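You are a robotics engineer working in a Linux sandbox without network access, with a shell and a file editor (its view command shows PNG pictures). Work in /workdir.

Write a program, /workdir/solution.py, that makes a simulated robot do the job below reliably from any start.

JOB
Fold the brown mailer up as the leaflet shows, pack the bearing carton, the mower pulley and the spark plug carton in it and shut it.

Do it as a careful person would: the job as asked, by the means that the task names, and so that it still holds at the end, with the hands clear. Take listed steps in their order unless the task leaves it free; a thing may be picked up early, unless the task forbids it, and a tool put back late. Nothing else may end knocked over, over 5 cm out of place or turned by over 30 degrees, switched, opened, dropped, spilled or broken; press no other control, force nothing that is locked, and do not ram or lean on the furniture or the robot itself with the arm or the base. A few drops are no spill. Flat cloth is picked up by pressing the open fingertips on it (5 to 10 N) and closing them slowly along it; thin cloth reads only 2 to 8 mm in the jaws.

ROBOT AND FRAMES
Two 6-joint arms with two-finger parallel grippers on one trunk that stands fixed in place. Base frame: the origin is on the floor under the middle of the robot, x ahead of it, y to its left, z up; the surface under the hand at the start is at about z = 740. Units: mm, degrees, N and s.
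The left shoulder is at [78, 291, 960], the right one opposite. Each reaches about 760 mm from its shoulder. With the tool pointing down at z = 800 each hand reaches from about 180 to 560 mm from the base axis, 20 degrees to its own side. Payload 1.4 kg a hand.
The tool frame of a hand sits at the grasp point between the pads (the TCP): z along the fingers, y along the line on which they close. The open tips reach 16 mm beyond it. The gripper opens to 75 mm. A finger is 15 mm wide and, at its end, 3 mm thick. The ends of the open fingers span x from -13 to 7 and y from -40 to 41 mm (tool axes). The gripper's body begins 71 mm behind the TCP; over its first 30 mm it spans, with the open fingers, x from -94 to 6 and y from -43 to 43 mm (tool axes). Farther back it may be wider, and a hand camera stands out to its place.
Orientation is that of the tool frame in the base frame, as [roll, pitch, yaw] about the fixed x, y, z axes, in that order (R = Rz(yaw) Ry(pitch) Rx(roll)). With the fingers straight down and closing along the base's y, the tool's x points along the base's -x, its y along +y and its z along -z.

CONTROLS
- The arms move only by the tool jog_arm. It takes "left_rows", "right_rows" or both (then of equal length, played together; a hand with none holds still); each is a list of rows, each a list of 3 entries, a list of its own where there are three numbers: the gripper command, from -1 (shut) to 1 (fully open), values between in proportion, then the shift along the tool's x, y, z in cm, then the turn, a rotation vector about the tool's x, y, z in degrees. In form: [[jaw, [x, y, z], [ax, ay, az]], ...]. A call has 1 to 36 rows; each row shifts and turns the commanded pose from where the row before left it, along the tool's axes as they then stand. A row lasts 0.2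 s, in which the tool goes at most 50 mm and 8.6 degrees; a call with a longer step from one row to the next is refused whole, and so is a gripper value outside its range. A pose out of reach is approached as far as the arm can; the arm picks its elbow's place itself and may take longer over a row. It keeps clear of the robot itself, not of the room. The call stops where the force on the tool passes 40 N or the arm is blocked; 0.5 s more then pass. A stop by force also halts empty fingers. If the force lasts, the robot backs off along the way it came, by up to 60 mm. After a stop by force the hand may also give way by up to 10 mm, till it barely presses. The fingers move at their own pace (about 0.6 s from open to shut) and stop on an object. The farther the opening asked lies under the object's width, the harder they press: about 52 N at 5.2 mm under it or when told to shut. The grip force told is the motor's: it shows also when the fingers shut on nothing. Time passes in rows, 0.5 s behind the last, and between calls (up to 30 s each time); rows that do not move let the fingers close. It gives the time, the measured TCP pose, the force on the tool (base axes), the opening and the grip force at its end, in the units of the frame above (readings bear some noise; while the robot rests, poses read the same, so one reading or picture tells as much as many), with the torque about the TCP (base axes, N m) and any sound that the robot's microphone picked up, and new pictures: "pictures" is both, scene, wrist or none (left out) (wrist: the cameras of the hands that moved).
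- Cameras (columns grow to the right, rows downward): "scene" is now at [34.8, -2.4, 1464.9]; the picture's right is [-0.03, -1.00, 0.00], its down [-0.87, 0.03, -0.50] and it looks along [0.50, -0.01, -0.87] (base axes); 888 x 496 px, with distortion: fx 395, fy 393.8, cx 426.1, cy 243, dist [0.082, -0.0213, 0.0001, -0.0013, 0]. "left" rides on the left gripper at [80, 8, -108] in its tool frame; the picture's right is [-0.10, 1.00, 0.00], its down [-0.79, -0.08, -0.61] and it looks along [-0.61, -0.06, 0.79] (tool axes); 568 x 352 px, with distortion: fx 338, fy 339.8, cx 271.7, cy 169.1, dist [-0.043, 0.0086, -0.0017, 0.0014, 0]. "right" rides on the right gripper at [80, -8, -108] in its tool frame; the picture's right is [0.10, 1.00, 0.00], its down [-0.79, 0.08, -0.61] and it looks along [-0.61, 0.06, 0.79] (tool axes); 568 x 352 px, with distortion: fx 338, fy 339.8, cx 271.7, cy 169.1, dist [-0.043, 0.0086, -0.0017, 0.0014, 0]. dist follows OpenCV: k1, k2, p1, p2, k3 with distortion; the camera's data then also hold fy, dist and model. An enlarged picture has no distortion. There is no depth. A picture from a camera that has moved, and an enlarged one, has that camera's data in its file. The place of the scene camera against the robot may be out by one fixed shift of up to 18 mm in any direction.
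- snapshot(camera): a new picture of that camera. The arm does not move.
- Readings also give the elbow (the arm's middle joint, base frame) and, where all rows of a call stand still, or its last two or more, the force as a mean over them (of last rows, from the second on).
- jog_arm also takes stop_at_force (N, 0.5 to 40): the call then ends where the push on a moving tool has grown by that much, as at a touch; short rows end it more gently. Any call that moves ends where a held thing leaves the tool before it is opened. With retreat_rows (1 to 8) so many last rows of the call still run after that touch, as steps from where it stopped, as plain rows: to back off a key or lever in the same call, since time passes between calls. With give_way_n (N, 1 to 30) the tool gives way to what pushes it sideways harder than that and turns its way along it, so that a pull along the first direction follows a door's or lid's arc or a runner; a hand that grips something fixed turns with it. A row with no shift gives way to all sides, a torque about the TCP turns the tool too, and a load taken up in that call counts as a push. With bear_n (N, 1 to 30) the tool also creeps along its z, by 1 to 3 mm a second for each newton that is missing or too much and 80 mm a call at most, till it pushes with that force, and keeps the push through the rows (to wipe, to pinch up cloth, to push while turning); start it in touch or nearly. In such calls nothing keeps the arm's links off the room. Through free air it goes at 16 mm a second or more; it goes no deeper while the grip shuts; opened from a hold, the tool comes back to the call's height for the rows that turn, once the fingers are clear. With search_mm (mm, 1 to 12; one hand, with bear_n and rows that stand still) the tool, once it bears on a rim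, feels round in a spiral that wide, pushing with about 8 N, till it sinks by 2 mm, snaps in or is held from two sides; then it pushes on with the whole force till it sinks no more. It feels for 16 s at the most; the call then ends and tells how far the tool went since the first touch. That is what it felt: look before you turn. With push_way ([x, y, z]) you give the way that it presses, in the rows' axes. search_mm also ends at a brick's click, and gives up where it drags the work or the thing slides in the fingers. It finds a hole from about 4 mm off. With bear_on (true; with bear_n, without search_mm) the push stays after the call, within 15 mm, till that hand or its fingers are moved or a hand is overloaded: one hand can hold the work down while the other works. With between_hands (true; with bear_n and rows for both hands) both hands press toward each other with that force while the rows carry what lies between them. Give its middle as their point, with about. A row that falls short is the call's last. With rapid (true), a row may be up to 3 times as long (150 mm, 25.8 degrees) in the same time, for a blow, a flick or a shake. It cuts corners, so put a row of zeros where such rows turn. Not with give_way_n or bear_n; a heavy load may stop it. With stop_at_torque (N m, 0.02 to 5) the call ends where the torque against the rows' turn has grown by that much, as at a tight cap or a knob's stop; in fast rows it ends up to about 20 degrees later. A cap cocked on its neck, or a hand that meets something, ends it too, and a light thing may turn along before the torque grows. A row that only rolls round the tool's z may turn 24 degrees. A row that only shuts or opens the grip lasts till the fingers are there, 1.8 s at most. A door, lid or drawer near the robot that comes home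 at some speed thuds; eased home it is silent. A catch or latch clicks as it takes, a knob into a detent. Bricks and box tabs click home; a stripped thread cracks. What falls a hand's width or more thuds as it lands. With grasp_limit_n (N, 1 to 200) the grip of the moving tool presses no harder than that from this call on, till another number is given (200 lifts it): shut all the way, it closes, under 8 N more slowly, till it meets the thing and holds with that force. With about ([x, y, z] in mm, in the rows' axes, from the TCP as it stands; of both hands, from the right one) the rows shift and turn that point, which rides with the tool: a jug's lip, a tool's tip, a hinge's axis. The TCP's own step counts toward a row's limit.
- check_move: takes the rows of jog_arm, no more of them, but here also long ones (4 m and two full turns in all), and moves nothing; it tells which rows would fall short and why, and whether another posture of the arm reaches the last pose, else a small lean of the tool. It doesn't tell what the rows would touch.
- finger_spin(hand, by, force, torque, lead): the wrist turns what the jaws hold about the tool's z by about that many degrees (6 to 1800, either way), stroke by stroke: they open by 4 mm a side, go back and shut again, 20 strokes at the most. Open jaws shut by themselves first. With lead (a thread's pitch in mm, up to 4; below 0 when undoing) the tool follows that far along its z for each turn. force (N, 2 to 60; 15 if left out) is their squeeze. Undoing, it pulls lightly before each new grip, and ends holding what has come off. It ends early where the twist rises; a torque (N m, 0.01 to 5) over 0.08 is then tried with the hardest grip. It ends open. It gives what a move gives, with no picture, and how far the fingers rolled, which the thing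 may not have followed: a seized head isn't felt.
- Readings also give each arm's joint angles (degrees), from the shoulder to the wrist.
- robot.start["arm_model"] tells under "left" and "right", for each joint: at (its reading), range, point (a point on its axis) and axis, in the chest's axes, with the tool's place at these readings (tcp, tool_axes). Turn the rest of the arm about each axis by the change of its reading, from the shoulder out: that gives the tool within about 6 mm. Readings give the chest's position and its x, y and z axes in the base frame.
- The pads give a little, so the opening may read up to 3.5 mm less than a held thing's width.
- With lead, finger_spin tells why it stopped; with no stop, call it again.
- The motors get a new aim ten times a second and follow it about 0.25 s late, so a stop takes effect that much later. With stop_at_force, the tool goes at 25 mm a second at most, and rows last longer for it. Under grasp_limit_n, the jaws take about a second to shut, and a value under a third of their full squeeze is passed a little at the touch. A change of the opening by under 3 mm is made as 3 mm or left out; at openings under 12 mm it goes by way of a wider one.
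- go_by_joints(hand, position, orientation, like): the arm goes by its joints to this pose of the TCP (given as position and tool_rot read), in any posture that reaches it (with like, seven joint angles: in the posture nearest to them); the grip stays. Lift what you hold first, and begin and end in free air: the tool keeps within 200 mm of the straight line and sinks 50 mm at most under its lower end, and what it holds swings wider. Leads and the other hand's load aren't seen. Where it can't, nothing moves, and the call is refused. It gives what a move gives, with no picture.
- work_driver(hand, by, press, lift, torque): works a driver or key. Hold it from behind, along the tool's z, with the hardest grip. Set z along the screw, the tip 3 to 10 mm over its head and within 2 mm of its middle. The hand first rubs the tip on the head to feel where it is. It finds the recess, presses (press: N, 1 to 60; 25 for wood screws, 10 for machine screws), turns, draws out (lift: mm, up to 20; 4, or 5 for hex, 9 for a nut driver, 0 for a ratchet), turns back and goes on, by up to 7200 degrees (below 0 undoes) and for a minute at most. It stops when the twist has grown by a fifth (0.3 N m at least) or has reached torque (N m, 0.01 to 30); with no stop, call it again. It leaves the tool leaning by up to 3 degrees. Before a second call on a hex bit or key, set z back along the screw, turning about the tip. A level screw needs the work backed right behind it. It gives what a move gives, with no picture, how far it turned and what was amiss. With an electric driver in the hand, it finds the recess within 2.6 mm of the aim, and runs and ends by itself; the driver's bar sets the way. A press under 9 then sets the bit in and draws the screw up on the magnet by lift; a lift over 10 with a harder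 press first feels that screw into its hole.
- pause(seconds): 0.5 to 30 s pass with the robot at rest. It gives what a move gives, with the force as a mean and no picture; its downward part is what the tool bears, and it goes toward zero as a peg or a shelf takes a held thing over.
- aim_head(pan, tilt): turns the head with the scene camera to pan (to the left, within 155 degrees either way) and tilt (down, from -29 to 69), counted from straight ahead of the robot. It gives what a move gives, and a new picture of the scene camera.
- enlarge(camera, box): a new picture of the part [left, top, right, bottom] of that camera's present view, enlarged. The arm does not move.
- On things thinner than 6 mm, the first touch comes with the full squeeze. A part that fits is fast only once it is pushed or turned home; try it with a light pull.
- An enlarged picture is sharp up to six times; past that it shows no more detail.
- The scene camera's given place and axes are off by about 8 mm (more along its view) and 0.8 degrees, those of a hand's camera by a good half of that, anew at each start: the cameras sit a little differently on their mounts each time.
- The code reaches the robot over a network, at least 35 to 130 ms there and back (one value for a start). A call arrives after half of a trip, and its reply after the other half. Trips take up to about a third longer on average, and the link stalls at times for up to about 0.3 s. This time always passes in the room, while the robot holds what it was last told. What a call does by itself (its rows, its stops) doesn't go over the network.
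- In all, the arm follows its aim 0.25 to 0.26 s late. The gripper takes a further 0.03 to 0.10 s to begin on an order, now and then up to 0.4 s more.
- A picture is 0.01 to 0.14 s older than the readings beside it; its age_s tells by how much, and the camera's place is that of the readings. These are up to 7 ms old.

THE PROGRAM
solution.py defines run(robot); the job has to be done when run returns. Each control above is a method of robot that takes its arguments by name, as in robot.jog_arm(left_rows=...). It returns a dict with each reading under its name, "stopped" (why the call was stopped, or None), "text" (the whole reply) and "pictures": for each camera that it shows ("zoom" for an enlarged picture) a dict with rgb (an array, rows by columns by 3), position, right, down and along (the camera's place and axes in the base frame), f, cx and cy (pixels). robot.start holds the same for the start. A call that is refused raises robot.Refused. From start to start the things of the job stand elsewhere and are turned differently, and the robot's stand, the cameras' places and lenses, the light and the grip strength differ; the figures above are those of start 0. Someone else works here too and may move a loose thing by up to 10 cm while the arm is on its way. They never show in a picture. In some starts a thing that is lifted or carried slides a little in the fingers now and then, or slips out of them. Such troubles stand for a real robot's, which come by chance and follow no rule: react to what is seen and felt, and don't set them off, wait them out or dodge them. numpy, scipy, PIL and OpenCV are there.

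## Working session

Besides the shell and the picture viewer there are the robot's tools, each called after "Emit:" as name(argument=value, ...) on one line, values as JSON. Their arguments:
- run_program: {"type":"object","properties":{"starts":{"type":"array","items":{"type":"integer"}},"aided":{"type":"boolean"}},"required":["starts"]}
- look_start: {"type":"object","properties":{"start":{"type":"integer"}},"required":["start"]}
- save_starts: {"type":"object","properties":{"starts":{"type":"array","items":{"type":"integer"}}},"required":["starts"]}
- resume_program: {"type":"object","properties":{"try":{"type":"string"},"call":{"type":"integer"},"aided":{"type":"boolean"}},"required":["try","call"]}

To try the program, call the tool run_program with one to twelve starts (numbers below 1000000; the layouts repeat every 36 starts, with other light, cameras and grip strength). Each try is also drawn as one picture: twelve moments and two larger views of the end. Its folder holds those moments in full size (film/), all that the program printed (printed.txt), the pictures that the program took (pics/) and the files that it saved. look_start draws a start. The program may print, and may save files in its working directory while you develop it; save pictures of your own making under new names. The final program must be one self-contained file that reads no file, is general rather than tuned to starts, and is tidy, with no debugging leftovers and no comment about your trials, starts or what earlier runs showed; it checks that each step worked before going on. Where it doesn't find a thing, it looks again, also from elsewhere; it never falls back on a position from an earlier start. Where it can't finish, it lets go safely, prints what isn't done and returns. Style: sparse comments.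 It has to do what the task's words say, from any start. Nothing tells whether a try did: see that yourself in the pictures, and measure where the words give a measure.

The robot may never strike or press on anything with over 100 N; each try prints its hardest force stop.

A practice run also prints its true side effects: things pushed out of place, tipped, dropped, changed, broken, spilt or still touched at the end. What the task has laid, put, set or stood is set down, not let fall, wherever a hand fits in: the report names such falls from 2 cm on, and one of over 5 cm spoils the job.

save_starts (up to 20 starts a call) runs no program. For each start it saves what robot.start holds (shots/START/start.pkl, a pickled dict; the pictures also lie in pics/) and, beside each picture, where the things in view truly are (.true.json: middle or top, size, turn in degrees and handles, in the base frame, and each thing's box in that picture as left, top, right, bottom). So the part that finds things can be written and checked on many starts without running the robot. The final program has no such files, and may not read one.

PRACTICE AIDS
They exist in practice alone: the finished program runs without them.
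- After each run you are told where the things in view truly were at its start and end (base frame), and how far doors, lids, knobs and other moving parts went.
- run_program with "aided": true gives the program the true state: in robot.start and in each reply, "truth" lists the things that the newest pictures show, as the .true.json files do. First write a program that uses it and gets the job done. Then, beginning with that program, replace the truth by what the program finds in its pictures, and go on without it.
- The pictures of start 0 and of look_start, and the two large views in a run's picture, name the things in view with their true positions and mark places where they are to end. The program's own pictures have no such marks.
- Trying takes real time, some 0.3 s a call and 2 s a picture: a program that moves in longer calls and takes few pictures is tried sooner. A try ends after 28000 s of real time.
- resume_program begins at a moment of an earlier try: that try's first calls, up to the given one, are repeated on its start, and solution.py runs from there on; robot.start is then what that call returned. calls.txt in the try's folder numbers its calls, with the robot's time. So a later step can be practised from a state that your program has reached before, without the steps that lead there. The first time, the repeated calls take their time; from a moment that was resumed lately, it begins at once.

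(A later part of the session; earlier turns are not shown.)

Emit:
run_program(starts=[20,56,57,58,59,60,61,62,63,64,65,67], aided=true)

```text
start 20: the program ran to its end; ended at 1039 s after 698 calls; force stops 0; side effects: none; picture: runs/100_start20/film.png
truly, at the start (base frame, mm): brown mailer middle [404.0, 174.0, 741.0], turned -96.0 degrees; bearing carton middle [415.0, 506.0, 748.0], turned 125.0 degrees; brown mailer inside top [408.0, 173.0, 743.0], turned -96.0 degrees; mower pulley middle [633.0, -68.0, 748.0], turned -22.0 degrees; spark plug carton middle [544.0, 453.0, 749.0], turned -77.0 degrees; brown mailer right front ear middle [292.0, 49.0, 741.0], turned to -0.0 degrees (shut 90.0, open 0.0); brown mailer left front ear middle [319.0, 318.0, 741.0], turned to -0.0 degrees (shut 90.0, open 0.0); brown mailer right wall top middle [386.0, -4.0, 741.0], turned to 0.0 degrees (shut 90.0, open 0.0); brown mailer right outer wall middle [390.0, 32.0, 741.0], turned to 0.0 degrees (shut 90.0, open 0.0); brown mailer right inner wall middle [382.0, -40.0, 741.0], turned to 0.0 degrees (shut 90.0, open 0.0); brown mailer left wall top middle [421.0, 352.0, 741.0], turned to 0.0 degrees (shut 90.0, open 0.0); brown mailer left outer wall middle [418.0, 315.0, 741.0], turned to 0.0 degrees (shut 90.0, open 0.0); brown mailer front wall middle [304.0, 184.0, 741.0], turned to 0.0 degrees (shut 90.0, open 0.0); brown mailer left inner wall middle [425.0, 388.0, 741.0], turned to 0.0 degrees (shut 90.0, open 0.0); brown mailer right back ear middle [488.0, 30.0, 741.0], turned to 0.0 degrees (shut 90.0, open 0.0); brown mailer left back ear middle [515.0, 298.0, 741.0], turned to 0.0 degrees (shut 90.0, open 0.0)
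truly, at the end (base frame, mm): brown mailer middle [402.0, 4.0, 741.0], turned -77.0 degrees; bearing carton middle [396.0, 47.0, 751.0], turned 13.0 degrees; brown mailer left wall top middle [379.0, 107.0, 809.0], turned to 89.1 degrees (shut 90.0, open 0.0); brown mailer right wall top middle [425.0, -98.0, 809.0], turned to 86.5 degrees (shut 90.0, open 0.0); brown mailer left outer wall middle [379.0, 110.0, 775.0], turned to 89.6 degrees (shut 90.0, open 0.0); brown mailer right front ear middle [389.0, -106.0, 774.0], turned to 89.6 degrees (shut 90.0, open 0.0); brown mailer left inner wall middle [380.0, 103.0, 776.0], turned to 90.3 degrees (shut 90.0, open 0.0); brown mailer left front ear middle [343.0, 99.0, 774.0], turned to 89.6 degrees (shut 90.0, open 0.0); brown mailer left lid wing middle [382.0, 93.0, 782.0], turned to 103.2 degrees (shut 90.0, open 0.0); brown mailer right outer wall middle [426.0, -102.0, 775.0], turned to 89.6 degrees (shut 90.0, open 0.0); brown mailer right inner wall middle [424.0, -95.0, 776.0], turned to 92.8 degrees (shut 90.0, open 0.0); brown mailer right lid wing middle [422.0, -85.0, 782.0], turned to 102.7 degrees (shut 90.0, open 0.0); brown mailer front wall middle [337.0, -10.0, 775.0], turned to 89.2 degrees (shut 90.0, open 0.0); brown mailer lid middle [403.0, 4.0, 806.0], turned to 90.9 degrees (shut 90.0, open 0.0); brown mailer tuck flap middle [340.0, -10.0, 774.0], turned to 88.7 degrees (shut 90.0, open 0.0); brown mailer back wall middle [467.0, 19.0, 775.0], turned to 91.1 degrees (shut 90.0, open 0.0)
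truly, parts that move: brown mailer right front ear turns from 90 (shut) to 0 (open) degrees: -0 at the start, -34.1 to 150.3 on the way, 89.6 at the end; brown mailer left front ear turns from 90 (shut) to 0 (open) degrees: -0 at the start, -32.6 to 150.6 on the way, 89.6 at the end; brown mailer right wall top turns from 90 (shut) to 0 (open) degrees: 0 at the start, -0.1 to 99.5 on the way, 86.5 at the end; brown mailer right outer wall turns from 90 (shut) to 0 (open) degrees: 0 at the start, -0.1 to 90.4 on the way, 89.6 at the end; brown mailer right inner wall turns from 90 (shut) to 0 (open) degrees: 0 at the start, 0 to 108.3 on the way, 92.8 at the end; brown mailer left wall top turns from 90 (shut) to 0 (open) degrees: 0 at the start, -0.1 to 99.8 on the way, 89.1 at the end; brown mailer left outer wall turns from 90 (shut) to 0 (open) degrees: 0 at the start, -2 to 90.4 on the way, 89.6 at the end; brown mailer front wall turns from 90 (shut) to 0 (open) degrees: 0 at the start, -3.4 to 150.6 on the way, 89.2 at the end
DONE

start 56: the program ran to its end; ended at 1113 s after 727 calls; force stops 0; side effects: none; picture: runs/100_start56/film.png
truly, at the start (base frame, mm): brown mailer middle [404.0, 174.0, 741.0], turned -96.0 degrees; bearing carton middle [415.0, 506.0, 748.0], turned 125.0 degrees; brown mailer inside top [408.0, 173.0, 743.0], turned -96.0 degrees; mower pulley middle [633.0, -68.0, 748.0], turned -22.0 degrees; spark plug carton middle [544.0, 453.0, 749.0], turned -77.0 degrees; brown mailer right front ear middle [292.0, 49.0, 741.0], turned to -0.0 degrees (shut 90.0, open 0.0); brown mailer right outer wall middle [390.0, 32.0, 741.0], turned to 0.0 degrees (shut 90.0, open 0.0); brown mailer right wall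 top middle [386.0, -4.0, 741.0], turned to 0.0 degrees (shut 90.0, open 0.0); brown mailer right inner wall middle [382.0, -40.0, 741.0], turned to 0.0 degrees (shut 90.0, open 0.0); brown mailer front wall middle [304.0, 184.0, 741.0], turned to 0.0 degrees (shut 90.0, open 0.0); brown mailer right back ear middle [488.0, 30.0, 741.0], turned to 0.0 degrees (shut 90.0, open 0.0); brown mailer back wall middle [503.0, 164.0, 741.0], turned to -0.0 degrees (shut 90.0, open 0.0); brown mailer left front ear middle [319.0, 318.0, 741.0], turned to -0.0 degrees (shut 90.0, open 0.0); brown mailer right lid wing middle [590.0, 32.0, 741.0], turned to 0.0 degrees (shut 90.0, open 0.0); brown mailer left outer wall middle [418.0, 315.0, 741.0], turned to 0.0 degrees (shut 90.0, open 0.0); brown mailer left inner wall middle [425.0, 388.0, 741.0], turned to 0.0 degrees (shut 90.0, open 0.0)
truly, at the end (base frame, mm): brown mailer middle [405.0, 5.0, 741.0], turned -77.0 degrees; bearing carton middle [397.0, 52.0, 751.0], turned 14.0 degrees; brown mailer left wall top middle [380.0, 107.0, 808.0], turned to 93.6 degrees (shut 90.0, open 0.0); brown mailer right wall top middle [429.0, -97.0, 809.0], turned to 87.1 degrees (shut 90.0, open 0.0); brown mailer left outer wall middle [380.0, 111.0, 775.0], turned to 89.6 degrees (shut 90.0, open 0.0); brown mailer right front ear middle [393.0, -106.0, 774.0], turned to 89.6 degrees (shut 90.0, open 0.0); brown mailer left inner wall middle [381.0, 104.0, 775.0], turned to 85.8 degrees (shut 90.0, open 0.0); brown mailer left front ear middle [344.0, 99.0, 774.0], turned to 89.6 degrees (shut 90.0, open 0.0); brown mailer left lid wing middle [383.0, 94.0, 782.0], turned to 103.2 degrees (shut 90.0, open 0.0); brown mailer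 right outer wall middle [430.0, -101.0, 775.0], turned to 89.6 degrees (shut 90.0, open 0.0); brown mailer right inner wall middle [428.0, -94.0, 776.0], turned to 92.3 degrees (shut 90.0, open 0.0); brown mailer right lid wing middle [425.0, -84.0, 782.0], turned to 102.8 degrees (shut 90.0, open 0.0); brown mailer front wall middle [339.0, -10.0, 775.0], turned to 89.2 degrees (shut 90.0, open 0.0); brown mailer tuck flap middle [342.0, -10.0, 774.0], turned to 88.7 degrees (shut 90.0, open 0.0); brown mailer lid middle [405.0, 5.0, 806.0], turned to 90.9 degrees (shut 90.0, open 0.0); brown mailer back wall middle [469.0, 20.0, 775.0], turned to 91.1 degrees (shut 90.0, open 0.0)
truly, parts that move: brown mailer right front ear turns from 90 (shut) to 0 (open) degrees: -0 at the start, -33.5 to 151.3 on the way, 89.6 at the end; brown mailer right outer wall turns from 90 (shut) to 0 (open) degrees: 0 at the start, -1 to 90.4 on the way, 89.6 at the end; brown mailer right wall top turns from 90 (shut) to 0 (open) degrees: 0 at the start, -0.1 to 99.5 on the way, 87.1 at the end; brown mailer right inner wall turns from 90 (shut) to 0 (open) degrees: 0 at the start, 0 to 108.1 on the way, 92.3 at the end; brown mailer front wall turns from 90 (shut) to 0 (open) degrees: 0 at the start, -2.6 to 150.3 on the way, 89.2 at the end; brown mailer right back ear turns from 90 (shut) to 0 (open) degrees: 0 at the start, -31.8 to 144.6 on the way, 89.6 at the end; brown mailer back wall turns from 90 (shut) to 0 (open) degrees: -0 at the start, -1.7 to 127.9 on the way, 91.1 at the end; brown mailer left front ear turns from 90 (shut) to 0 (open) degrees: -0 at the start, -33.6 to 150.8 on the way, 89.6 at the end
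DONE

start 57: the program ran to its end; ended at 1059 s after 693 calls; force stops 0; side effects: none; picture: runs/100_start57/film.png
truly, at the start (base frame, mm): brown mailer middle [389.0, 133.0, 741.0], turned -101.0 degrees; bearing carton middle [562.0, 323.0, 748.0], turned -138.0 degrees; brown mailer inside top [393.0, 132.0, 743.0], turned -101.0 degrees; mower pulley middle [457.0, -330.0, 748.0], turned -156.0 degrees; spark plug carton middle [703.0, 481.0, 749.0], turned 49.0 degrees; brown mailer right front ear middle [266.0, 20.0, 741.0], turned to -0.0 degrees (shut 90.0, open 0.0); brown mailer right wall top middle [354.0, -43.0, 741.0], turned to 0.0 degrees (shut 90.0, open 0.0); brown mailer right outer wall middle [361.0, -7.0, 741.0], turned to 0.0 degrees (shut 90.0, open 0.0); brown mailer right inner wall middle [347.0, -78.0, 741.0], turned to 0.0 degrees (shut 90.0, open 0.0); brown mailer front wall middle [291.0, 152.0, 741.0], turned to 0.0 degrees (shut 90.0, open 0.0); brown mailer right back ear middle [459.0, -19.0, 741.0], turned to 0.0 degrees (shut 90.0, open 0.0); brown mailer back wall middle [487.0, 113.0, 741.0], turned to -0.0 degrees (shut 90.0, open 0.0); brown mailer right lid wing middle [561.0, -26.0, 741.0], turned to 0.0 degrees (shut 90.0, open 0.0); brown mailer left inner wall middle [431.0, 344.0, 741.0], turned to 0.0 degrees (shut 90.0, open 0.0); brown mailer left front ear middle [318.0, 284.0, 741.0], turned to -0.0 degrees (shut 90.0, open 0.0); brown mailer left outer wall middle [417.0, 272.0, 741.0], turned to 0.0 degrees (shut 90.0, open 0.0)
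truly, at the end (base frame, mm): brown mailer middle [429.0, 5.0, 741.0], turned -79.0 degrees; bearing carton middle [422.0, 49.0, 751.0], turned -168.0 degrees; brown mailer left wall top middle [408.0, 108.0, 809.0], turned to 85.7 degrees (shut 90.0, open 0.0); brown mailer left outer wall middle [408.0, 111.0, 775.0], turned to 89.6 degrees (shut 90.0, open 0.0); brown mailer right wall top middle [449.0, -98.0, 809.0], turned to 88.8 degrees (shut 90.0, open 0.0); brown mailer left front ear middle [372.0, 101.0, 774.0], turned to 89.6 degrees (shut 90.0, open 0.0); brown mailer left inner wall middle [409.0, 104.0, 776.0], turned to 93.7 degrees (shut 90.0, open 0.0); brown mailer right front ear middle [413.0, -105.0, 774.0], turned to 89.6 degrees (shut 90.0, open 0.0); brown mailer left lid wing middle [411.0, 94.0, 782.0], turned to 103.2 degrees (shut 90.0, open 0.0); brown mailer right outer wall middle [450.0, -102.0, 775.0], turned to 89.6 degrees (shut 90.0, open 0.0); brown mailer right inner wall middle [448.0, -95.0, 776.0], turned to 90.6 degrees (shut 90.0, open 0.0); brown mailer right lid wing middle [446.0, -85.0, 782.0], turned to 102.8 degrees (shut 90.0, open 0.0); brown mailer lid middle [429.0, 5.0, 806.0], turned to 90.9 degrees (shut 90.0, open 0.0); brown mailer front wall middle [363.0, -8.0, 775.0], turned to 89.2 degrees (shut 90.0, open 0.0); brown mailer tuck flap middle [366.0, -7.0, 774.0], turned to 88.7 degrees (shut 90.0, open 0.0); brown mailer back wall middle [493.0, 18.0, 775.0], turned to 91.1 degrees (shut 90.0, open 0.0)
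truly, parts that move: brown mailer right front ear turns from 90 (shut) to 0 (open) degrees: -0 at the start, -34.7 to 150.7 on the way, 89.6 at the end; brown mailer right wall top turns from 90 (shut) to 0 (open) degrees: 0 at the start, -0.1 to 99.5 on the way, 88.8 at the end; brown mailer right outer wall turns from 90 (shut) to 0 (open) degrees: 0 at the start, -1.2 to 90.4 on the way, 89.6 at the end; brown mailer right inner wall turns from 90 (shut) to 0 (open) degrees: 0 at the start, 0 to 109.1 on the way, 90.6 at the end; brown mailer front wall turns from 90 (shut) to 0 (open) degrees: 0 at the start, -3.2 to 150.4 on the way, 89.2 at the end; brown mailer right back ear turns from 90 (shut) to 0 (open) degrees: 0 at the start, -32.1 to 144.2 on the way, 90 at the end; brown mailer back wall turns from 90 (shut) to 0 (open) degrees: -0 at the start, -1.3 to 150.4 on the way, 91.1 at the end; brown mailer right lid wing turns from 90 (shut) to 0 (open) degrees: 0 at the start, -5.2 to 172 on the way, 102.8 at the end
DONE

start 58: the program ran to its end; ended at 1047 s after 693 calls; force stops 0; side effects: none; picture: runs/100_start58/film.png
truly, at the start (base frame, mm): brown mailer middle [373.0, -165.0, 741.0], turned -113.0 degrees; bearing carton middle [477.0, 299.0, 748.0], turned -17.0 degrees; brown mailer inside top [377.0, -166.0, 743.0], turned -113.0 degrees; mower pulley middle [471.0, -483.0, 748.0], turned -156.0 degrees; spark plug carton middle [258.0, 323.0, 749.0], turned 92.0 degrees; brown mailer left front ear middle [336.0, -2.0, 741.0], turned to -0.0 degrees (shut 90.0, open 0.0); brown mailer front wall middle [282.0, -125.0, 741.0], turned to 0.0 degrees (shut 90.0, open 0.0); brown mailer right front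 ear middle [229.0, -249.0, 741.0], turned to -0.0 degrees (shut 90.0, open 0.0); brown mailer right outer wall middle [317.0, -295.0, 741.0], turned to 0.0 degrees (shut 90.0, open 0.0); brown mailer left outer wall middle [430.0, -34.0, 741.0], turned to 0.0 degrees (shut 90.0, open 0.0); brown mailer left wall top middle [444.0, -1.0, 741.0], turned to 0.0 degrees (shut 90.0, open 0.0); brown mailer left inner wall middle [459.0, 33.0, 741.0], turned to 0.0 degrees (shut 90.0, open 0.0); brown mailer right wall top middle [302.0, -329.0, 741.0], turned to 0.0 degrees (shut 90.0, open 0.0); brown mailer back wall middle [465.0, -204.0, 741.0], turned to -0.0 degrees (shut 90.0, open 0.0); brown mailer right inner wall middle [288.0, -362.0, 741.0], turned to 0.0 degrees (shut 90.0, open 0.0); brown mailer right back ear middle [410.0, -328.0, 741.0], turned to 0.0 degrees (shut 90.0, open 0.0)
truly, at the end (base frame, mm): brown mailer middle [411.0, 14.0, 741.0], turned -73.0 degrees; bearing carton middle [403.0, 53.0, 751.0], turned -72.0 degrees; brown mailer left wall top middle [380.0, 115.0, 808.0], turned to 93.5 degrees (shut 90.0, open 0.0); brown mailer right wall top middle [441.0, -87.0, 809.0], turned to 87.4 degrees (shut 90.0, open 0.0); brown mailer right front ear middle [406.0, -97.0, 774.0], turned to 89.6 degrees (shut 90.0, open 0.0); brown mailer left outer wall middle [379.0, 118.0, 775.0], turned to 89.6 degrees (shut 90.0, open 0.0); brown mailer left inner wall middle [381.0, 111.0, 775.0], turned to 85.9 degrees (shut 90.0, open 0.0); brown mailer left front ear middle [345.0, 104.0, 774.0], turned to 89.6 degrees (shut 90.0, open 0.0); brown mailer right outer wall middle [442.0, -90.0, 775.0], turned to 89.6 degrees (shut 90.0, open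 0.0); brown mailer left lid wing middle [384.0, 101.0, 782.0], turned to 103.2 degrees (shut 90.0, open 0.0); brown mailer right inner wall middle [440.0, -83.0, 776.0], turned to 92.0 degrees (shut 90.0, open 0.0); brown mailer right lid wing middle [437.0, -73.0, 782.0], turned to 103.1 degrees (shut 90.0, open 0.0); brown mailer front wall middle [347.0, -5.0, 775.0], turned to 89.2 degrees (shut 90.0, open 0.0); brown mailer tuck flap middle [349.0, -4.0, 774.0], turned to 88.7 degrees (shut 90.0, open 0.0); brown mailer lid middle [411.0, 14.0, 806.0], turned to 90.9 degrees (shut 90.0, open 0.0); brown mailer back wall middle [474.0, 33.0, 775.0], turned to 91.1 degrees (shut 90.0, open 0.0)
truly, parts that move: brown mailer left front ear turns from 90 (shut) to 0 (open) degrees: -0 at the start, -31.5 to 151.3 on the way, 89.6 at the end; brown mailer front wall turns from 90 (shut) to 0 (open) degrees: 0 at the start, -1.1 to 150.4 on the way, 89.2 at the end; brown mailer right front ear turns from 90 (shut) to 0 (open) degrees: -0 at the start, -36.7 to 151 on the way, 89.6 at the end; brown mailer right outer wall turns from 90 (shut) to 0 (open) degrees: 0 at the start, -3.8 to 90.4 on the way, 89.6 at the end; brown mailer left outer wall turns from 90 (shut) to 0 (open) degrees: 0 at the start, -2.2 to 90.4 on the way, 89.6 at the end; brown mailer left wall top turns from 90 (shut) to 0 (open) degrees: 0 at the start, -0.2 to 99.5 on the way, 93.5 at the end; brown mailer left inner wall turns from 90 (shut) to 0 (open) degrees: 0 at the start, -0.1 to 108.6 on the way, 85.9 at the end; brown mailer right wall top turns from 90 (shut) to 0 (open) degrees: 0 at the start, -0.3 to 99.5 on the way, 87.4 at the end
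DONE

start 59: the program ran to its end; ended at 1123 s after 712 calls; force stops 0; side effects: none; picture: runs/100_start59/film.png
truly, at the start (base frame, mm): brown mailer middle [418.0, -90.0, 741.0], turned -121.0 degrees; bearing carton middle [522.0, 204.0, 748.0], turned 86.0 degrees; brown mailer inside top [421.0, -92.0, 743.0], turned -121.0 degrees; mower pulley middle [443.0, -499.0, 748.0], turned 61.0 degrees; spark plug carton middle [325.0, 332.0, 749.0], turned -149.0 degrees; brown mailer right outer wall middle [344.0, -212.0, 741.0], turned to 0.0 degrees (shut 90.0, open 0.0); brown mailer right wall top middle [325.0, -243.0, 741.0], turned to 0.0 degrees (shut 90.0, open 0.0); brown mailer right front ear middle [263.0, -154.0, 741.0], turned to -0.0 degrees (shut 90.0, open 0.0); brown mailer right inner wall middle [306.0, -274.0, 741.0], turned to 0.0 degrees (shut 90.0, open 0.0); brown mailer right back ear middle [432.0, -257.0, 741.0], turned to 0.0 degrees (shut 90.0, open 0.0); brown mailer front wall middle [333.0, -38.0, 741.0], turned to 0.0 degrees (shut 90.0, open 0.0); brown mailer back wall middle [503.0, -143.0, 741.0], turned to -0.0 degrees (shut 90.0, open 0.0); brown mailer right lid wing middle [525.0, -299.0, 741.0], turned to 0.0 degrees (shut 90.0, open 0.0); brown mailer left front ear middle [404.0, 76.0, 741.0], turned to -0.0 degrees (shut 90.0, open 0.0); brown mailer lid middle [587.0, -194.0, 741.0], turned to -0.0 degrees (shut 90.0, open 0.0); brown mailer left outer wall middle [492.0, 31.0, 741.0], turned to 0.0 degrees (shut 90.0, open 0.0)
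truly, at the end (base frame, mm): brown mailer middle [406.0, 3.0, 741.0], turned -82.0 degrees; bearing carton middle [404.0, 49.0, 751.0], turned 8.0 degrees; brown mailer left wall top middle [391.0, 107.0, 809.0], turned to 85.2 degrees (shut 90.0, open 0.0); brown mailer right wall top middle [422.0, -101.0, 809.0], turned to 89.2 degrees (shut 90.0, open 0.0); brown mailer right front ear middle [385.0, -107.0, 774.0], turned to 89.6 degrees (shut 90.0, open 0.0); brown mailer left outer wall middle [391.0, 110.0, 775.0], turned to 89.6 degrees (shut 90.0, open 0.0); brown mailer left front ear middle [355.0, 101.0, 774.0], turned to 89.6 degrees (shut 90.0, open 0.0); brown mailer left inner wall middle [392.0, 103.0, 776.0], turned to 94.1 degrees (shut 90.0, open 0.0); brown mailer right outer wall middle [422.0, -105.0, 775.0], turned to 89.6 degrees (shut 90.0, open 0.0); brown mailer left lid wing middle [393.0, 93.0, 782.0], turned to 103.2 degrees (shut 90.0, open 0.0); brown mailer right inner wall middle [421.0, -98.0, 776.0], turned to 90.2 degrees (shut 90.0, open 0.0); brown mailer right lid wing middle [420.0, -88.0, 782.0], turned to 102.8 degrees (shut 90.0, open 0.0); brown mailer lid middle [407.0, 3.0, 806.0], turned to 90.9 degrees (shut 90.0, open 0.0); brown mailer front wall middle [340.0, -7.0, 775.0], turned to 89.2 degrees (shut 90.0, open 0.0); brown mailer tuck flap middle [343.0, -7.0, 774.0], turned to 88.7 degrees (shut 90.0, open 0.0); brown mailer back wall middle [472.0, 12.0, 775.0], turned to 91.1 degrees (shut 90.0, open 0.0)
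truly, parts that move: brown mailer right outer wall turns from 90 (shut) to 0 (open) degrees: 0 at the start, -2.9 to 90.4 on the way, 89.6 at the end; brown mailer right wall top turns from 90 (shut) to 0 (open) degrees: 0 at the start, -0.1 to 99.5 on the way, 89.2 at the end; brown mailer right front ear turns from 90 (shut) to 0 (open) degrees: -0 at the start, -32.7 to 150.3 on the way, 89.6 at the end; brown mailer right inner wall turns from 90 (shut) to 0 (open) degrees: 0 at the start, 0 to 110.5 on the way, 90.2 at the end; brown mailer right back ear turns from 90 (shut) to 0 (open) degrees: 0 at the start, -31.8 to 144 on the way, 89.6 at the end; brown mailer front wall turns from 90 (shut) to 0 (open) degrees: 0 at the start, -3.5 to 150.6 on the way, 89.2 at the end; brown mailer back wall turns from 90 (shut) to 0 (open) degrees: -0 at the start, -1.1 to 127.3 on the way, 91.1 at the end; brown mailer right lid wing turns from 90 (shut) to 0 (open) degrees: 0 at the start, -1.8 to 172 on the way, 102.8 at the end
DONE

start 60: the program ran to its end; ended at 1070 s after 700 calls; force stops 0; side effects: none; picture: runs/100_start60/film.png
truly, at the start (base frame, mm): brown mailer middle [396.0, 55.0, 741.0], turned -99.0 degrees; bearing carton middle [281.0, 307.0, 748.0], turned -66.0 degrees; brown mailer inside top [400.0, 55.0, 743.0], turned -99.0 degrees; mower pulley middle [569.0, -282.0, 748.0], turned -34.0 degrees; spark plug carton middle [560.0, 371.0, 749.0], turned 30.0 degrees; brown mailer right front ear middle [278.0, -63.0, 741.0], turned to -0.0 degrees (shut 90.0, open 0.0); brown mailer left front ear middle [318.0, 204.0, 741.0], turned to -0.0 degrees (shut 90.0, open 0.0); brown mailer left outer wall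 middle [417.0, 196.0, 741.0], turned to 0.0 degrees (shut 90.0, open 0.0); brown mailer left wall top middle [423.0, 232.0, 741.0], turned to 0.0 degrees (shut 90.0, open 0.0); brown mailer left inner wall middle [428.0, 268.0, 741.0], turned to 0.0 degrees (shut 90.0, open 0.0); brown mailer right outer wall middle [374.0, -85.0, 741.0], turned to 0.0 degrees (shut 90.0, open 0.0); brown mailer right wall top middle [369.0, -121.0, 741.0], turned to 0.0 degrees (shut 90.0, open 0.0); brown mailer front wall middle [297.0, 70.0, 741.0], turned to 0.0 degrees (shut 90.0, open 0.0); brown mailer right inner wall middle [364.0, -157.0, 741.0], turned to 0.0 degrees (shut 90.0, open 0.0); brown mailer left back ear middle [514.0, 174.0, 741.0], turned to 0.0 degrees (shut 90.0, open 0.0); brown mailer right back ear middle [473.0, -93.0, 741.0], turned to 0.0 degrees (shut 90.0, open 0.0)
truly, at the end (base frame, mm): brown mailer middle [413.0, -6.0, 741.0], turned -76.0 degrees; bearing carton middle [404.0, 38.0, 751.0], turned -75.0 degrees; mower pulley middle [423.0, -46.0, 751.0], turned 48.0 degrees; brown mailer left wall top middle [387.0, 96.0, 808.0], turned to 92.8 degrees (shut 90.0, open 0.0); brown mailer left outer wall middle [386.0, 100.0, 775.0], turned to 89.6 degrees (shut 90.0, open 0.0); brown mailer right wall top middle [440.0, -107.0, 809.0], turned to 89.7 degrees (shut 90.0, open 0.0); brown mailer right front ear middle [404.0, -117.0, 774.0], turned to 89.6 degrees (shut 90.0, open 0.0); brown mailer left inner wall middle [388.0, 93.0, 775.0], turned to 86.5 degrees (shut 90.0, open 0.0); brown mailer left front ear middle [351.0, 87.0, 774.0], turned to 89.6 degrees (shut 90.0, open 0.0); brown mailer left lid wing middle [391.0, 83.0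, 782.0], turned to 103.2 degrees (shut 90.0, open 0.0); brown mailer right outer wall middle [441.0, -111.0, 775.0], turned to 89.6 degrees (shut 90.0, open 0.0); brown mailer right inner wall middle [439.0, -104.0, 776.0], turned to 89.7 degrees (shut 90.0, open 0.0); brown mailer right lid wing middle [436.0, -94.0, 782.0], turned to 103.1 degrees (shut 90.0, open 0.0); brown mailer front wall middle [349.0, -22.0, 775.0], turned to 89.2 degrees (shut 90.0, open 0.0); brown mailer tuck flap middle [352.0, -22.0, 774.0], turned to 88.7 degrees (shut 90.0, open 0.0); brown mailer lid middle [414.0, -5.0, 806.0], turned to 90.9 degrees (shut 90.0, open 0.0)
truly, parts that move: brown mailer right front ear turns from 90 (shut) to 0 (open) degrees: -0 at the start, -34.1 to 150.7 on the way, 89.6 at the end; brown mailer left front ear turns from 90 (shut) to 0 (open) degrees: -0 at the start, -32.7 to 150.9 on the way, 89.6 at the end; brown mailer left outer wall turns from 90 (shut) to 0 (open) degrees: 0 at the start, -3.1 to 90.4 on the way, 89.6 at the end; brown mailer left wall top turns from 90 (shut) to 0 (open) degrees: 0 at the start, -0.1 to 99.6 on the way, 92.8 at the end; brown mailer left inner wall turns from 90 (shut) to 0 (open) degrees: 0 at the start, 0 to 109 on the way, 86.5 at the end; brown mailer right outer wall turns from 90 (shut) to 0 (open) degrees: 0 at the start, -0.7 to 90.4 on the way, 89.6 at the end; brown mailer right wall top turns from 90 (shut) to 0 (open) degrees: 0 at the start, -0.1 to 99.3 on the way, 89.7 at the end; brown mailer front wall turns from 90 (shut) to 0 (open) degrees: 0 at the start, -3.3 to 150.6 on the way, 89.2 at the end
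DONE

start 61: the program ran to its end; ended at 1041 s after 678 calls; force stops 0; side effects: none; picture: runs/100_start61/film.png
truly, at the start (base frame, mm): brown mailer middle [359.0, -49.0, 741.0], turned -69.0 degrees; bearing carton middle [286.0, 312.0, 748.0], turned 109.0 degrees; brown mailer inside top [363.0, -48.0, 743.0], turned -69.0 degrees; mower pulley middle [498.0, -440.0, 748.0], turned 70.0 degrees; spark plug carton middle [540.0, 298.0, 749.0], turned -126.0 degrees; brown mailer front wall middle [266.0, -84.0, 741.0], turned to 0.0 degrees (shut 90.0, open 0.0); brown mailer right front ear middle [315.0, -210.0, 741.0], turned to -0.0 degrees (shut 90.0, open 0.0); brown mailer right outer wall middle [409.0, -182.0, 741.0], turned to 0.0 degrees (shut 90.0, open 0.0); brown mailer right wall top middle [422.0, -216.0, 741.0], turned to 0.0 degrees (shut 90.0, open 0.0); brown mailer left wall top middle [296.0, 118.0, 741.0], turned to 0.0 degrees (shut 90.0, open 0.0); brown mailer left outer wall middle [309.0, 84.0, 741.0], turned to 0.0 degrees (shut 90.0, open 0.0); brown mailer left inner wall middle [283.0, 152.0, 741.0], turned to 0.0 degrees (shut 90.0, open 0.0); brown mailer left back ear middle [404.0, 112.0, 741.0], turned to 0.0 degrees (shut 90.0, open 0.0); brown mailer right inner wall middle [435.0, -250.0, 741.0], turned to 0.0 degrees (shut 90.0, open 0.0); brown mailer back wall middle [453.0, -14.0, 741.0], turned to -0.0 degrees (shut 90.0, open 0.0); brown mailer right back ear middle [499.0, -140.0, 741.0], turned to 0.0 degrees (shut 90.0, open 0.0)
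truly, at the end (base frame, mm): brown mailer middle [425.0, 3.0, 741.0], turned -75.0 degrees; bearing carton middle [415.0, 44.0, 751.0], turned 16.0 degrees; brown mailer left wall top middle [397.0, 104.0, 809.0], turned to 90.1 degrees (shut 90.0, open 0.0); brown mailer left outer wall middle [396.0, 107.0, 775.0], turned to 89.6 degrees (shut 90.0, open 0.0); brown mailer right wall top middle [453.0, -99.0, 808.0], turned to 90.8 degrees (shut 90.0, open 0.0); brown mailer right front ear middle [417.0, -109.0, 774.0], turned to 89.6 degrees (shut 90.0, open 0.0); brown mailer left inner wall middle [398.0, 100.0, 775.0], turned to 89.3 degrees (shut 90.0, open 0.0); brown mailer left front ear middle [361.0, 94.0, 774.0], turned to 89.6 degrees (shut 90.0, open 0.0); brown mailer left lid wing middle [400.0, 90.0, 782.0], turned to 103.2 degrees (shut 90.0, open 0.0); brown mailer right outer wall middle [454.0, -102.0, 775.0], turned to 89.6 degrees (shut 90.0, open 0.0); brown mailer right inner wall middle [452.0, -95.0, 775.0], turned to 88.6 degrees (shut 90.0, open 0.0); brown mailer right lid wing middle [449.0, -85.0, 782.0], turned to 103.1 degrees (shut 90.0, open 0.0); brown mailer front wall middle [360.0, -15.0, 775.0], turned to 89.2 degrees (shut 90.0, open 0.0); brown mailer tuck flap middle [363.0, -14.0, 774.0], turned to 88.7 degrees (shut 90.0, open 0.0); brown mailer lid middle [425.0, 3.0, 806.0], turned to 90.9 degrees (shut 90.0, open 0.0); brown mailer back wall middle [488.0, 20.0, 775.0], turned to 91.1 degrees (shut 90.0, open 0.0)
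truly, parts that move: brown mailer front wall turns from 90 (shut) to 0 (open) degrees: 0 at the start, -0.3 to 150.5 on the way, 89.2 at the end; brown mailer right front ear turns from 90 (shut) to 0 (open) degrees: -0 at the start, -33.7 to 150.7 on the way, 89.6 at the end; brown mailer right outer wall turns from 90 (shut) to 0 (open) degrees: 0 at the start, -2.6 to 90.4 on the way, 89.6 at the end; brown mailer right wall top turns from 90 (shut) to 0 (open) degrees: 0 at the start, -0.1 to 99.4 on the way, 90.8 at the end; brown mailer left wall top turns from 90 (shut) to 0 (open) degrees: 0 at the start, -0.1 to 99.8 on the way, 90.1 at the end; brown mailer left outer wall turns from 90 (shut) to 0 (open) degrees: 0 at the start, -0.7 to 90.4 on the way, 89.6 at the end; brown mailer left inner wall turns from 90 (shut) to 0 (open) degrees: 0 at the start, 0 to 110.5 on the way, 89.3 at the end; brown mailer left back ear turns from 90 (shut) to 0 (open) degrees: 0 at the start, -32 to 146.8 on the way, 89.6 at the end
DONE

start 62: the program ran to its end; ended at 1073 s after 691 calls; force stops 0; side effects: none; picture: runs/100_start62/film.png
truly, at the start (base frame, mm): brown mailer middle [304.0, 18.0, 741.0], turned -97.0 degrees; bearing carton middle [277.0, 381.0, 748.0], turned -145.0 degrees; brown mailer inside top [308.0, 18.0, 743.0], turned -97.0 degrees; spark plug carton middle [423.0, 458.0, 749.0], turned -156.0 degrees; brown mailer right outer wall middle [288.0, -123.0, 741.0], turned to 0.0 degrees (shut 90.0, open 0.0); brown mailer front wall middle [205.0, 30.0, 741.0], turned to 0.0 degrees (shut 90.0, open 0.0); brown mailer left inner wall middle [328.0, 232.0, 741.0], turned to 0.0 degrees (shut 90.0,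 open 0.0); brown mailer right front ear middle [190.0, -105.0, 741.0], turned to -0.0 degrees (shut 90.0, open 0.0); brown mailer right wall top middle [283.0, -159.0, 741.0], turned to 0.0 degrees (shut 90.0, open 0.0); brown mailer back wall middle [403.0, 7.0, 741.0], turned to -0.0 degrees (shut 90.0, open 0.0); brown mailer left wall top middle [324.0, 196.0, 741.0], turned to 0.0 degrees (shut 90.0, open 0.0); brown mailer right back ear middle [387.0, -127.0, 741.0], turned to 0.0 degrees (shut 90.0, open 0.0); brown mailer right inner wall middle [279.0, -195.0, 741.0], turned to 0.0 degrees (shut 90.0, open 0.0); brown mailer left outer wall middle [320.0, 159.0, 741.0], turned to 0.0 degrees (shut 90.0, open 0.0); brown mailer left back ear middle [417.0, 141.0, 741.0], turned to 0.0 degrees (shut 90.0, open 0.0); brown mailer left front ear middle [221.0, 164.0, 741.0], turned to -0.0 degrees (shut 90.0, open 0.0)
truly, at the end (base frame, mm): brown mailer middle [403.0, 15.0, 741.0], turned -73.0 degrees; bearing carton middle [395.0, 60.0, 751.0], turned -163.0 degrees; mower pulley middle [418.0, -29.0, 751.0], turned -150.0 degrees; brown mailer left wall top middle [372.0, 116.0, 808.0], turned to 93.2 degrees (shut 90.0, open 0.0); brown mailer right wall top middle [434.0, -85.0, 809.0], turned to 87.2 degrees (shut 90.0, open 0.0); brown mailer right front ear middle [398.0, -96.0, 774.0], turned to 89.6 degrees (shut 90.0, open 0.0); brown mailer left outer wall middle [371.0, 119.0, 775.0], turned to 89.6 degrees (shut 90.0, open 0.0); brown mailer left inner wall middle [374.0, 112.0, 775.0], turned to 86.2 degrees (shut 90.0, open 0.0); brown mailer left front ear middle [337.0, 105.0, 774.0], turned to 89.6 degrees (shut 90.0, open 0.0); brown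 mailer right outer wall middle [435.0, -89.0, 775.0], turned to 89.6 degrees (shut 90.0, open 0.0); brown mailer left lid wing middle [376.0, 103.0, 782.0], turned to 103.2 degrees (shut 90.0, open 0.0); brown mailer right inner wall middle [432.0, -82.0, 776.0], turned to 92.1 degrees (shut 90.0, open 0.0); brown mailer right lid wing middle [429.0, -72.0, 782.0], turned to 103.1 degrees (shut 90.0, open 0.0); brown mailer front wall middle [339.0, -4.0, 775.0], turned to 89.2 degrees (shut 90.0, open 0.0); brown mailer tuck flap middle [342.0, -3.0, 774.0], turned to 88.7 degrees (shut 90.0, open 0.0); brown mailer lid middle [403.0, 15.0, 806.0], turned to 90.9 degrees (shut 90.0, open 0.0)
truly, parts that move: brown mailer right outer wall turns from 90 (shut) to 0 (open) degrees: 0 at the start, -2.2 to 90.4 on the way, 89.6 at the end; brown mailer front wall turns from 90 (shut) to 0 (open) degrees: 0 at the start, -3.4 to 150.6 on the way, 89.2 at the end; brown mailer left inner wall turns from 90 (shut) to 0 (open) degrees: 0 at the start, 0 to 109.2 on the way, 86.2 at the end; brown mailer right front ear turns from 90 (shut) to 0 (open) degrees: -0 at the start, -34.6 to 150.7 on the way, 89.6 at the end; brown mailer right wall top turns from 90 (shut) to 0 (open) degrees: 0 at the start, -0.1 to 99.4 on the way, 87.2 at the end; brown mailer back wall turns from 90 (shut) to 0 (open) degrees: -0 at the start, -1.3 to 127.1 on the way, 91.1 at the end; brown mailer left wall top turns from 90 (shut) to 0 (open) degrees: 0 at the start, -0.1 to 99.6 on the way, 93.2 at the end; brown mailer right back ear turns from 90 (shut) to 0 (open) degrees: 0 at the start, -33.2 to 146.6 on the way, 90 at the end
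DONE

start 63: the program ran to its end; ended at 1067 s after 689 calls; force stops 0; side effects: none; picture: runs/100_start63/film.png
truly, at the start (base frame, mm): brown mailer middle [395.0, 70.0, 741.0], turned -101.0 degrees; bearing carton middle [505.0, 401.0, 748.0], turned 38.0 degrees; brown mailer inside top [399.0, 69.0, 743.0], turned -101.0 degrees; mower pulley middle [611.0, -174.0, 748.0], turned 141.0 degrees; spark plug carton middle [382.0, 479.0, 749.0], turned 50.0 degrees; brown mailer right front ear middle [273.0, -45.0, 741.0], turned to -0.0 degrees (shut 90.0, open 0.0); brown mailer right outer wall middle [369.0, -70.0, 741.0], turned to 0.0 degrees (shut 90.0, open 0.0); brown mailer front wall middle [297.0, 88.0, 741.0], turned to 0.0 degrees (shut 90.0, open 0.0); brown mailer right wall top middle [362.0, -106.0, 741.0], turned to 0.0 degrees (shut 90.0, open 0.0); brown mailer right inner wall middle [355.0, -142.0, 741.0], turned to 0.0 degrees (shut 90.0, open 0.0); brown mailer right back ear middle [467.0, -81.0, 741.0], turned to 0.0 degrees (shut 90.0, open 0.0); brown mailer back wall middle [493.0, 51.0, 741.0], turned to -0.0 degrees (shut 90.0, open 0.0); brown mailer left front ear middle [323.0, 220.0, 741.0], turned to -0.0 degrees (shut 90.0, open 0.0); brown mailer left outer wall middle [421.0, 209.0, 741.0], turned to 0.0 degrees (shut 90.0, open 0.0); brown mailer right lid wing middle [569.0, -87.0, 741.0], turned to 0.0 degrees (shut 90.0, open 0.0); brown mailer left wall top middle [428.0, 245.0, 741.0], turned to 0.0 degrees (shut 90.0, open 0.0)
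truly, at the end (base frame, mm): brown mailer middle [403.0, 10.0, 741.0], turned -72.0 degrees; bearing carton middle [392.0, 56.0, 751.0], turned -72.0 degrees; brown mailer left wall top middle [371.0, 110.0, 808.0], turned to 93.5 degrees (shut 90.0, open 0.0); brown mailer right wall top middle [435.0, -90.0, 809.0], turned to 88.5 degrees (shut 90.0, open 0.0); brown mailer right front ear middle [400.0, -101.0, 774.0], turned to 89.6 degrees (shut 90.0, open 0.0); brown mailer left outer wall middle [370.0, 114.0, 775.0], turned to 89.6 degrees (shut 90.0, open 0.0); brown mailer left inner wall middle [372.0, 107.0, 775.0], turned to 85.9 degrees (shut 90.0, open 0.0); brown mailer left front ear middle [336.0, 99.0, 774.0], turned to 89.6 degrees (shut 90.0, open 0.0); brown mailer left lid wing middle [375.0, 97.0, 782.0], turned to 103.2 degrees (shut 90.0, open 0.0); brown mailer right outer wall middle [436.0, -93.0, 775.0], turned to 89.6 degrees (shut 90.0, open 0.0); brown mailer right inner wall middle [434.0, -86.0, 776.0], turned to 90.9 degrees (shut 90.0, open 0.0); brown mailer right lid wing middle [430.0, -77.0, 782.0], turned to 103.1 degrees (shut 90.0, open 0.0); brown mailer front wall middle [339.0, -10.0, 775.0], turned to 89.2 degrees (shut 90.0, open 0.0); brown mailer tuck flap middle [342.0, -9.0, 774.0], turned to 88.7 degrees (shut 90.0, open 0.0); brown mailer lid middle [403.0, 10.0, 806.0], turned to 90.9 degrees (shut 90.0, open 0.0); brown mailer back wall middle [466.0, 30.0, 775.0], turned to 91.1 degrees (shut 90.0, open 0.0)
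truly, parts that move: brown mailer right front ear turns from 90 (shut) to 0 (open) degrees: -0 at the start, -33.9 to 151.1 on the way, 89.6 at the end; brown mailer right outer wall turns from 90 (shut) to 0 (open) degrees: 0 at the start, -1.2 to 90.4 on the way, 89.6 at the end; brown mailer front wall turns from 90 (shut) to 0 (open) degrees: 0 at the start, -3.5 to 150.6 on the way, 89.2 at the end; brown mailer right wall top turns from 90 (shut) to 0 (open) degrees: 0 at the start, -0.1 to 99.3 on the way, 88.5 at the end; brown mailer right inner wall turns from 90 (shut) to 0 (open) degrees: 0 at the start, 0 to 109.2 on the way, 90.9 at the end; brown mailer right back ear turns from 90 (shut) to 0 (open) degrees: 0 at the start, -31.8 to 147.3 on the way, 90 at the end; brown mailer back wall turns from 90 (shut) to 0 (open) degrees: -0 at the start, -0 to 127.7 on the way, 91.1 at the end; brown mailer left front ear turns from 90 (shut) to 0 (open) degrees: -0 at the start, -33.1 to 151.1 on the way, 89.6 at the end
DONE

start 64: the program ran to its end; ended at 1014 s after 680 calls; force stops 0; side effects: none; picture: runs/100_start64/film.png
truly, at the start (base frame, mm): brown mailer middle [319.0, 117.0, 741.0], turned -104.0 degrees; bearing carton middle [616.0, 250.0, 748.0], turned 120.0 degrees; brown mailer inside top [323.0, 116.0, 743.0], turned -104.0 degrees; mower pulley middle [343.0, -194.0, 748.0], turned 66.0 degrees; spark plug carton middle [466.0, 401.0, 749.0], turned 3.0 degrees; brown mailer right outer wall middle [285.0, -20.0, 741.0], turned to 0.0 degrees (shut 90.0, open 0.0); brown mailer left inner wall middle [372.0, 326.0, 741.0], turned to 0.0 degrees (shut 90.0, open 0.0); brown mailer right wall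 top middle [276.0, -56.0, 741.0], turned to 0.0 degrees (shut 90.0, open 0.0); brown mailer left wall top middle [363.0, 291.0, 741.0], turned to 0.0 degrees (shut 90.0, open 0.0); brown mailer right front ear middle [191.0, 11.0, 741.0], turned to -0.0 degrees (shut 90.0, open 0.0); brown mailer right inner wall middle [267.0, -91.0, 741.0], turned to 0.0 degrees (shut 90.0, open 0.0); brown mailer left outer wall middle [354.0, 255.0, 741.0], turned to 0.0 degrees (shut 90.0, open 0.0); brown mailer right back ear middle [382.0, -38.0, 741.0], turned to 0.0 degrees (shut 90.0, open 0.0); brown mailer left front ear middle [257.0, 272.0, 741.0], turned to -0.0 degrees (shut 90.0, open 0.0); brown mailer front wall middle [223.0, 142.0, 741.0], turned to 0.0 degrees (shut 90.0, open 0.0); brown mailer left back ear middle [448.0, 224.0, 741.0], turned to 0.0 degrees (shut 90.0, open 0.0)
truly, at the end (base frame, mm): brown mailer middle [392.0, 1.0, 741.0], turned -76.0 degrees; bearing carton middle [385.0, 46.0, 751.0], turned 104.0 degrees; brown mailer left wall top middle [367.0, 103.0, 808.0], turned to 93.3 degrees (shut 90.0, open 0.0); brown mailer right wall top middle [418.0, -101.0, 808.0], turned to 93.3 degrees (shut 90.0, open 0.0); brown mailer right front ear middle [382.0, -109.0, 774.0], turned to 89.6 degrees (shut 90.0, open 0.0); brown mailer left outer wall middle [366.0, 107.0, 775.0], turned to 89.6 degrees (shut 90.0, open 0.0); brown mailer left inner wall middle [368.0, 100.0, 775.0], turned to 86.1 degrees (shut 90.0, open 0.0); brown mailer left front ear middle [331.0, 94.0, 774.0], turned to 89.6 degrees (shut 90.0, open 0.0); brown mailer left lid wing middle [370.0, 90.0, 782.0], turned to 103.2 degrees (shut 90.0, open 0.0); brown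 mailer right outer wall middle [419.0, -104.0, 775.0], turned to 89.6 degrees (shut 90.0, open 0.0); brown mailer right inner wall middle [417.0, -97.0, 775.0], turned to 86.1 degrees (shut 90.0, open 0.0); brown mailer right lid wing middle [414.0, -87.0, 782.0], turned to 102.8 degrees (shut 90.0, open 0.0); brown mailer front wall middle [327.0, -15.0, 775.0], turned to 89.2 degrees (shut 90.0, open 0.0); brown mailer tuck flap middle [330.0, -14.0, 774.0], turned to 88.7 degrees (shut 90.0, open 0.0); brown mailer lid middle [393.0, 2.0, 806.0], turned to 90.9 degrees (shut 90.0, open 0.0); brown mailer back wall middle [456.0, 17.0, 775.0], turned to 91.1 degrees (shut 90.0, open 0.0)
truly, parts that move: brown mailer right outer wall turns from 90 (shut) to 0 (open) degrees: 0 at the start, -2.1 to 90.4 on the way, 89.6 at the end; brown mailer left inner wall turns from 90 (shut) to 0 (open) degrees: 0 at the start, -0.3 to 107.9 on the way, 86.1 at the end; brown mailer right wall top turns from 90 (shut) to 0 (open) degrees: 0 at the start, -0.1 to 99.4 on the way, 93.3 at the end; brown mailer left wall top turns from 90 (shut) to 0 (open) degrees: 0 at the start, -0.4 to 99.7 on the way, 93.3 at the end; brown mailer right front ear turns from 90 (shut) to 0 (open) degrees: -0 at the start, -33.9 to 151.4 on the way, 89.6 at the end; brown mailer right inner wall turns from 90 (shut) to 0 (open) degrees: 0 at the start, 0 to 110.5 on the way, 86.1 at the end; brown mailer left outer wall turns from 90 (shut) to 0 (open) degrees: 0 at the start, -2.1 to 90.4 on the way, 89.6 at the end; brown mailer right back ear turns from 90 (shut) to 0 (open) degrees: 0 at the start, -31.7 to 144.1 on the way, 89.6 at the end
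DONE

start 65: the program ran to its end; ended at 1121 s after 722 calls; force stops 0; side effects: none; picture: runs/100_start65/film.png
truly, at the start (base frame, mm): brown mailer middle [329.0, -12.0, 741.0], turned -77.0 degrees; bearing carton middle [625.0, 230.0, 748.0], turned -175.0 degrees; brown mailer inside top [333.0, -11.0, 743.0], turned -77.0 degrees; mower pulley middle [328.0, -371.0, 748.0], turned -151.0 degrees; spark plug carton middle [386.0, 287.0, 749.0], turned -126.0 degrees; brown mailer front wall middle [232.0, -35.0, 741.0], turned to 0.0 degrees (shut 90.0, open 0.0); brown mailer right front ear middle [264.0, -166.0, 741.0], turned to -0.0 degrees (shut 90.0, open 0.0); brown mailer right outer wall middle [362.0, -151.0, 741.0], turned to 0.0 degrees (shut 90.0, open 0.0); brown mailer right wall top middle [370.0, -186.0, 741.0], turned to 0.0 degrees (shut 90.0, open 0.0); brown mailer right inner wall middle [378.0, -222.0, 741.0], turned to 0.0 degrees (shut 90.0, open 0.0); brown mailer left front ear middle [202.0, 97.0, 741.0], turned to -0.0 degrees (shut 90.0, open 0.0); brown mailer back wall middle [427.0, 11.0, 741.0], turned to -0.0 degrees (shut 90.0, open 0.0); brown mailer right back ear middle [456.0, -121.0, 741.0], turned to 0.0 degrees (shut 90.0, open 0.0); brown mailer left outer wall middle [297.0, 126.0, 741.0], turned to 0.0 degrees (shut 90.0, open 0.0); brown mailer left inner wall middle [280.0, 197.0, 741.0], turned to 0.0 degrees (shut 90.0, open 0.0); brown mailer left wall top middle [288.0, 162.0, 741.0], turned to 0.0 degrees (shut 90.0, open 0.0)
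truly, at the end (base frame, mm): brown mailer middle [401.0, 11.0, 741.0], turned -76.0 degrees; bearing carton middle [392.0, 54.0, 751.0], turned 105.0 degrees; brown mailer left wall top middle [376.0, 113.0, 808.0], turned to 92.8 degrees (shut 90.0, open 0.0); brown mailer right wall top middle [426.0, -92.0, 808.0], turned to 92.9 degrees (shut 90.0, open 0.0); brown mailer left outer wall middle [375.0, 116.0, 775.0], turned to 89.6 degrees (shut 90.0, open 0.0); brown mailer right front ear middle [390.0, -100.0, 774.0], turned to 89.6 degrees (shut 90.0, open 0.0); brown mailer left inner wall middle [377.0, 109.0, 775.0], turned to 86.6 degrees (shut 90.0, open 0.0); brown mailer left front ear middle [340.0, 104.0, 774.0], turned to 89.6 degrees (shut 90.0, open 0.0); brown mailer left lid wing middle [379.0, 99.0, 782.0], turned to 103.2 degrees (shut 90.0, open 0.0); brown mailer right outer wall middle [427.0, -95.0, 775.0], turned to 89.6 degrees (shut 90.0, open 0.0); brown mailer right inner wall middle [425.0, -88.0, 775.0], turned to 86.5 degrees (shut 90.0, open 0.0); brown mailer right lid wing middle [423.0, -78.0, 782.0], turned to 102.9 degrees (shut 90.0, open 0.0); brown mailer front wall middle [336.0, -5.0, 775.0], turned to 89.2 degrees (shut 90.0, open 0.0); brown mailer lid middle [401.0, 11.0, 806.0], turned to 90.9 degrees (shut 90.0, open 0.0); brown mailer tuck flap middle [339.0, -5.0, 774.0], turned to 88.7 degrees (shut 90.0, open 0.0); brown mailer back wall middle [465.0, 26.0, 775.0], turned to 91.1 degrees (shut 90.0, open 0.0)
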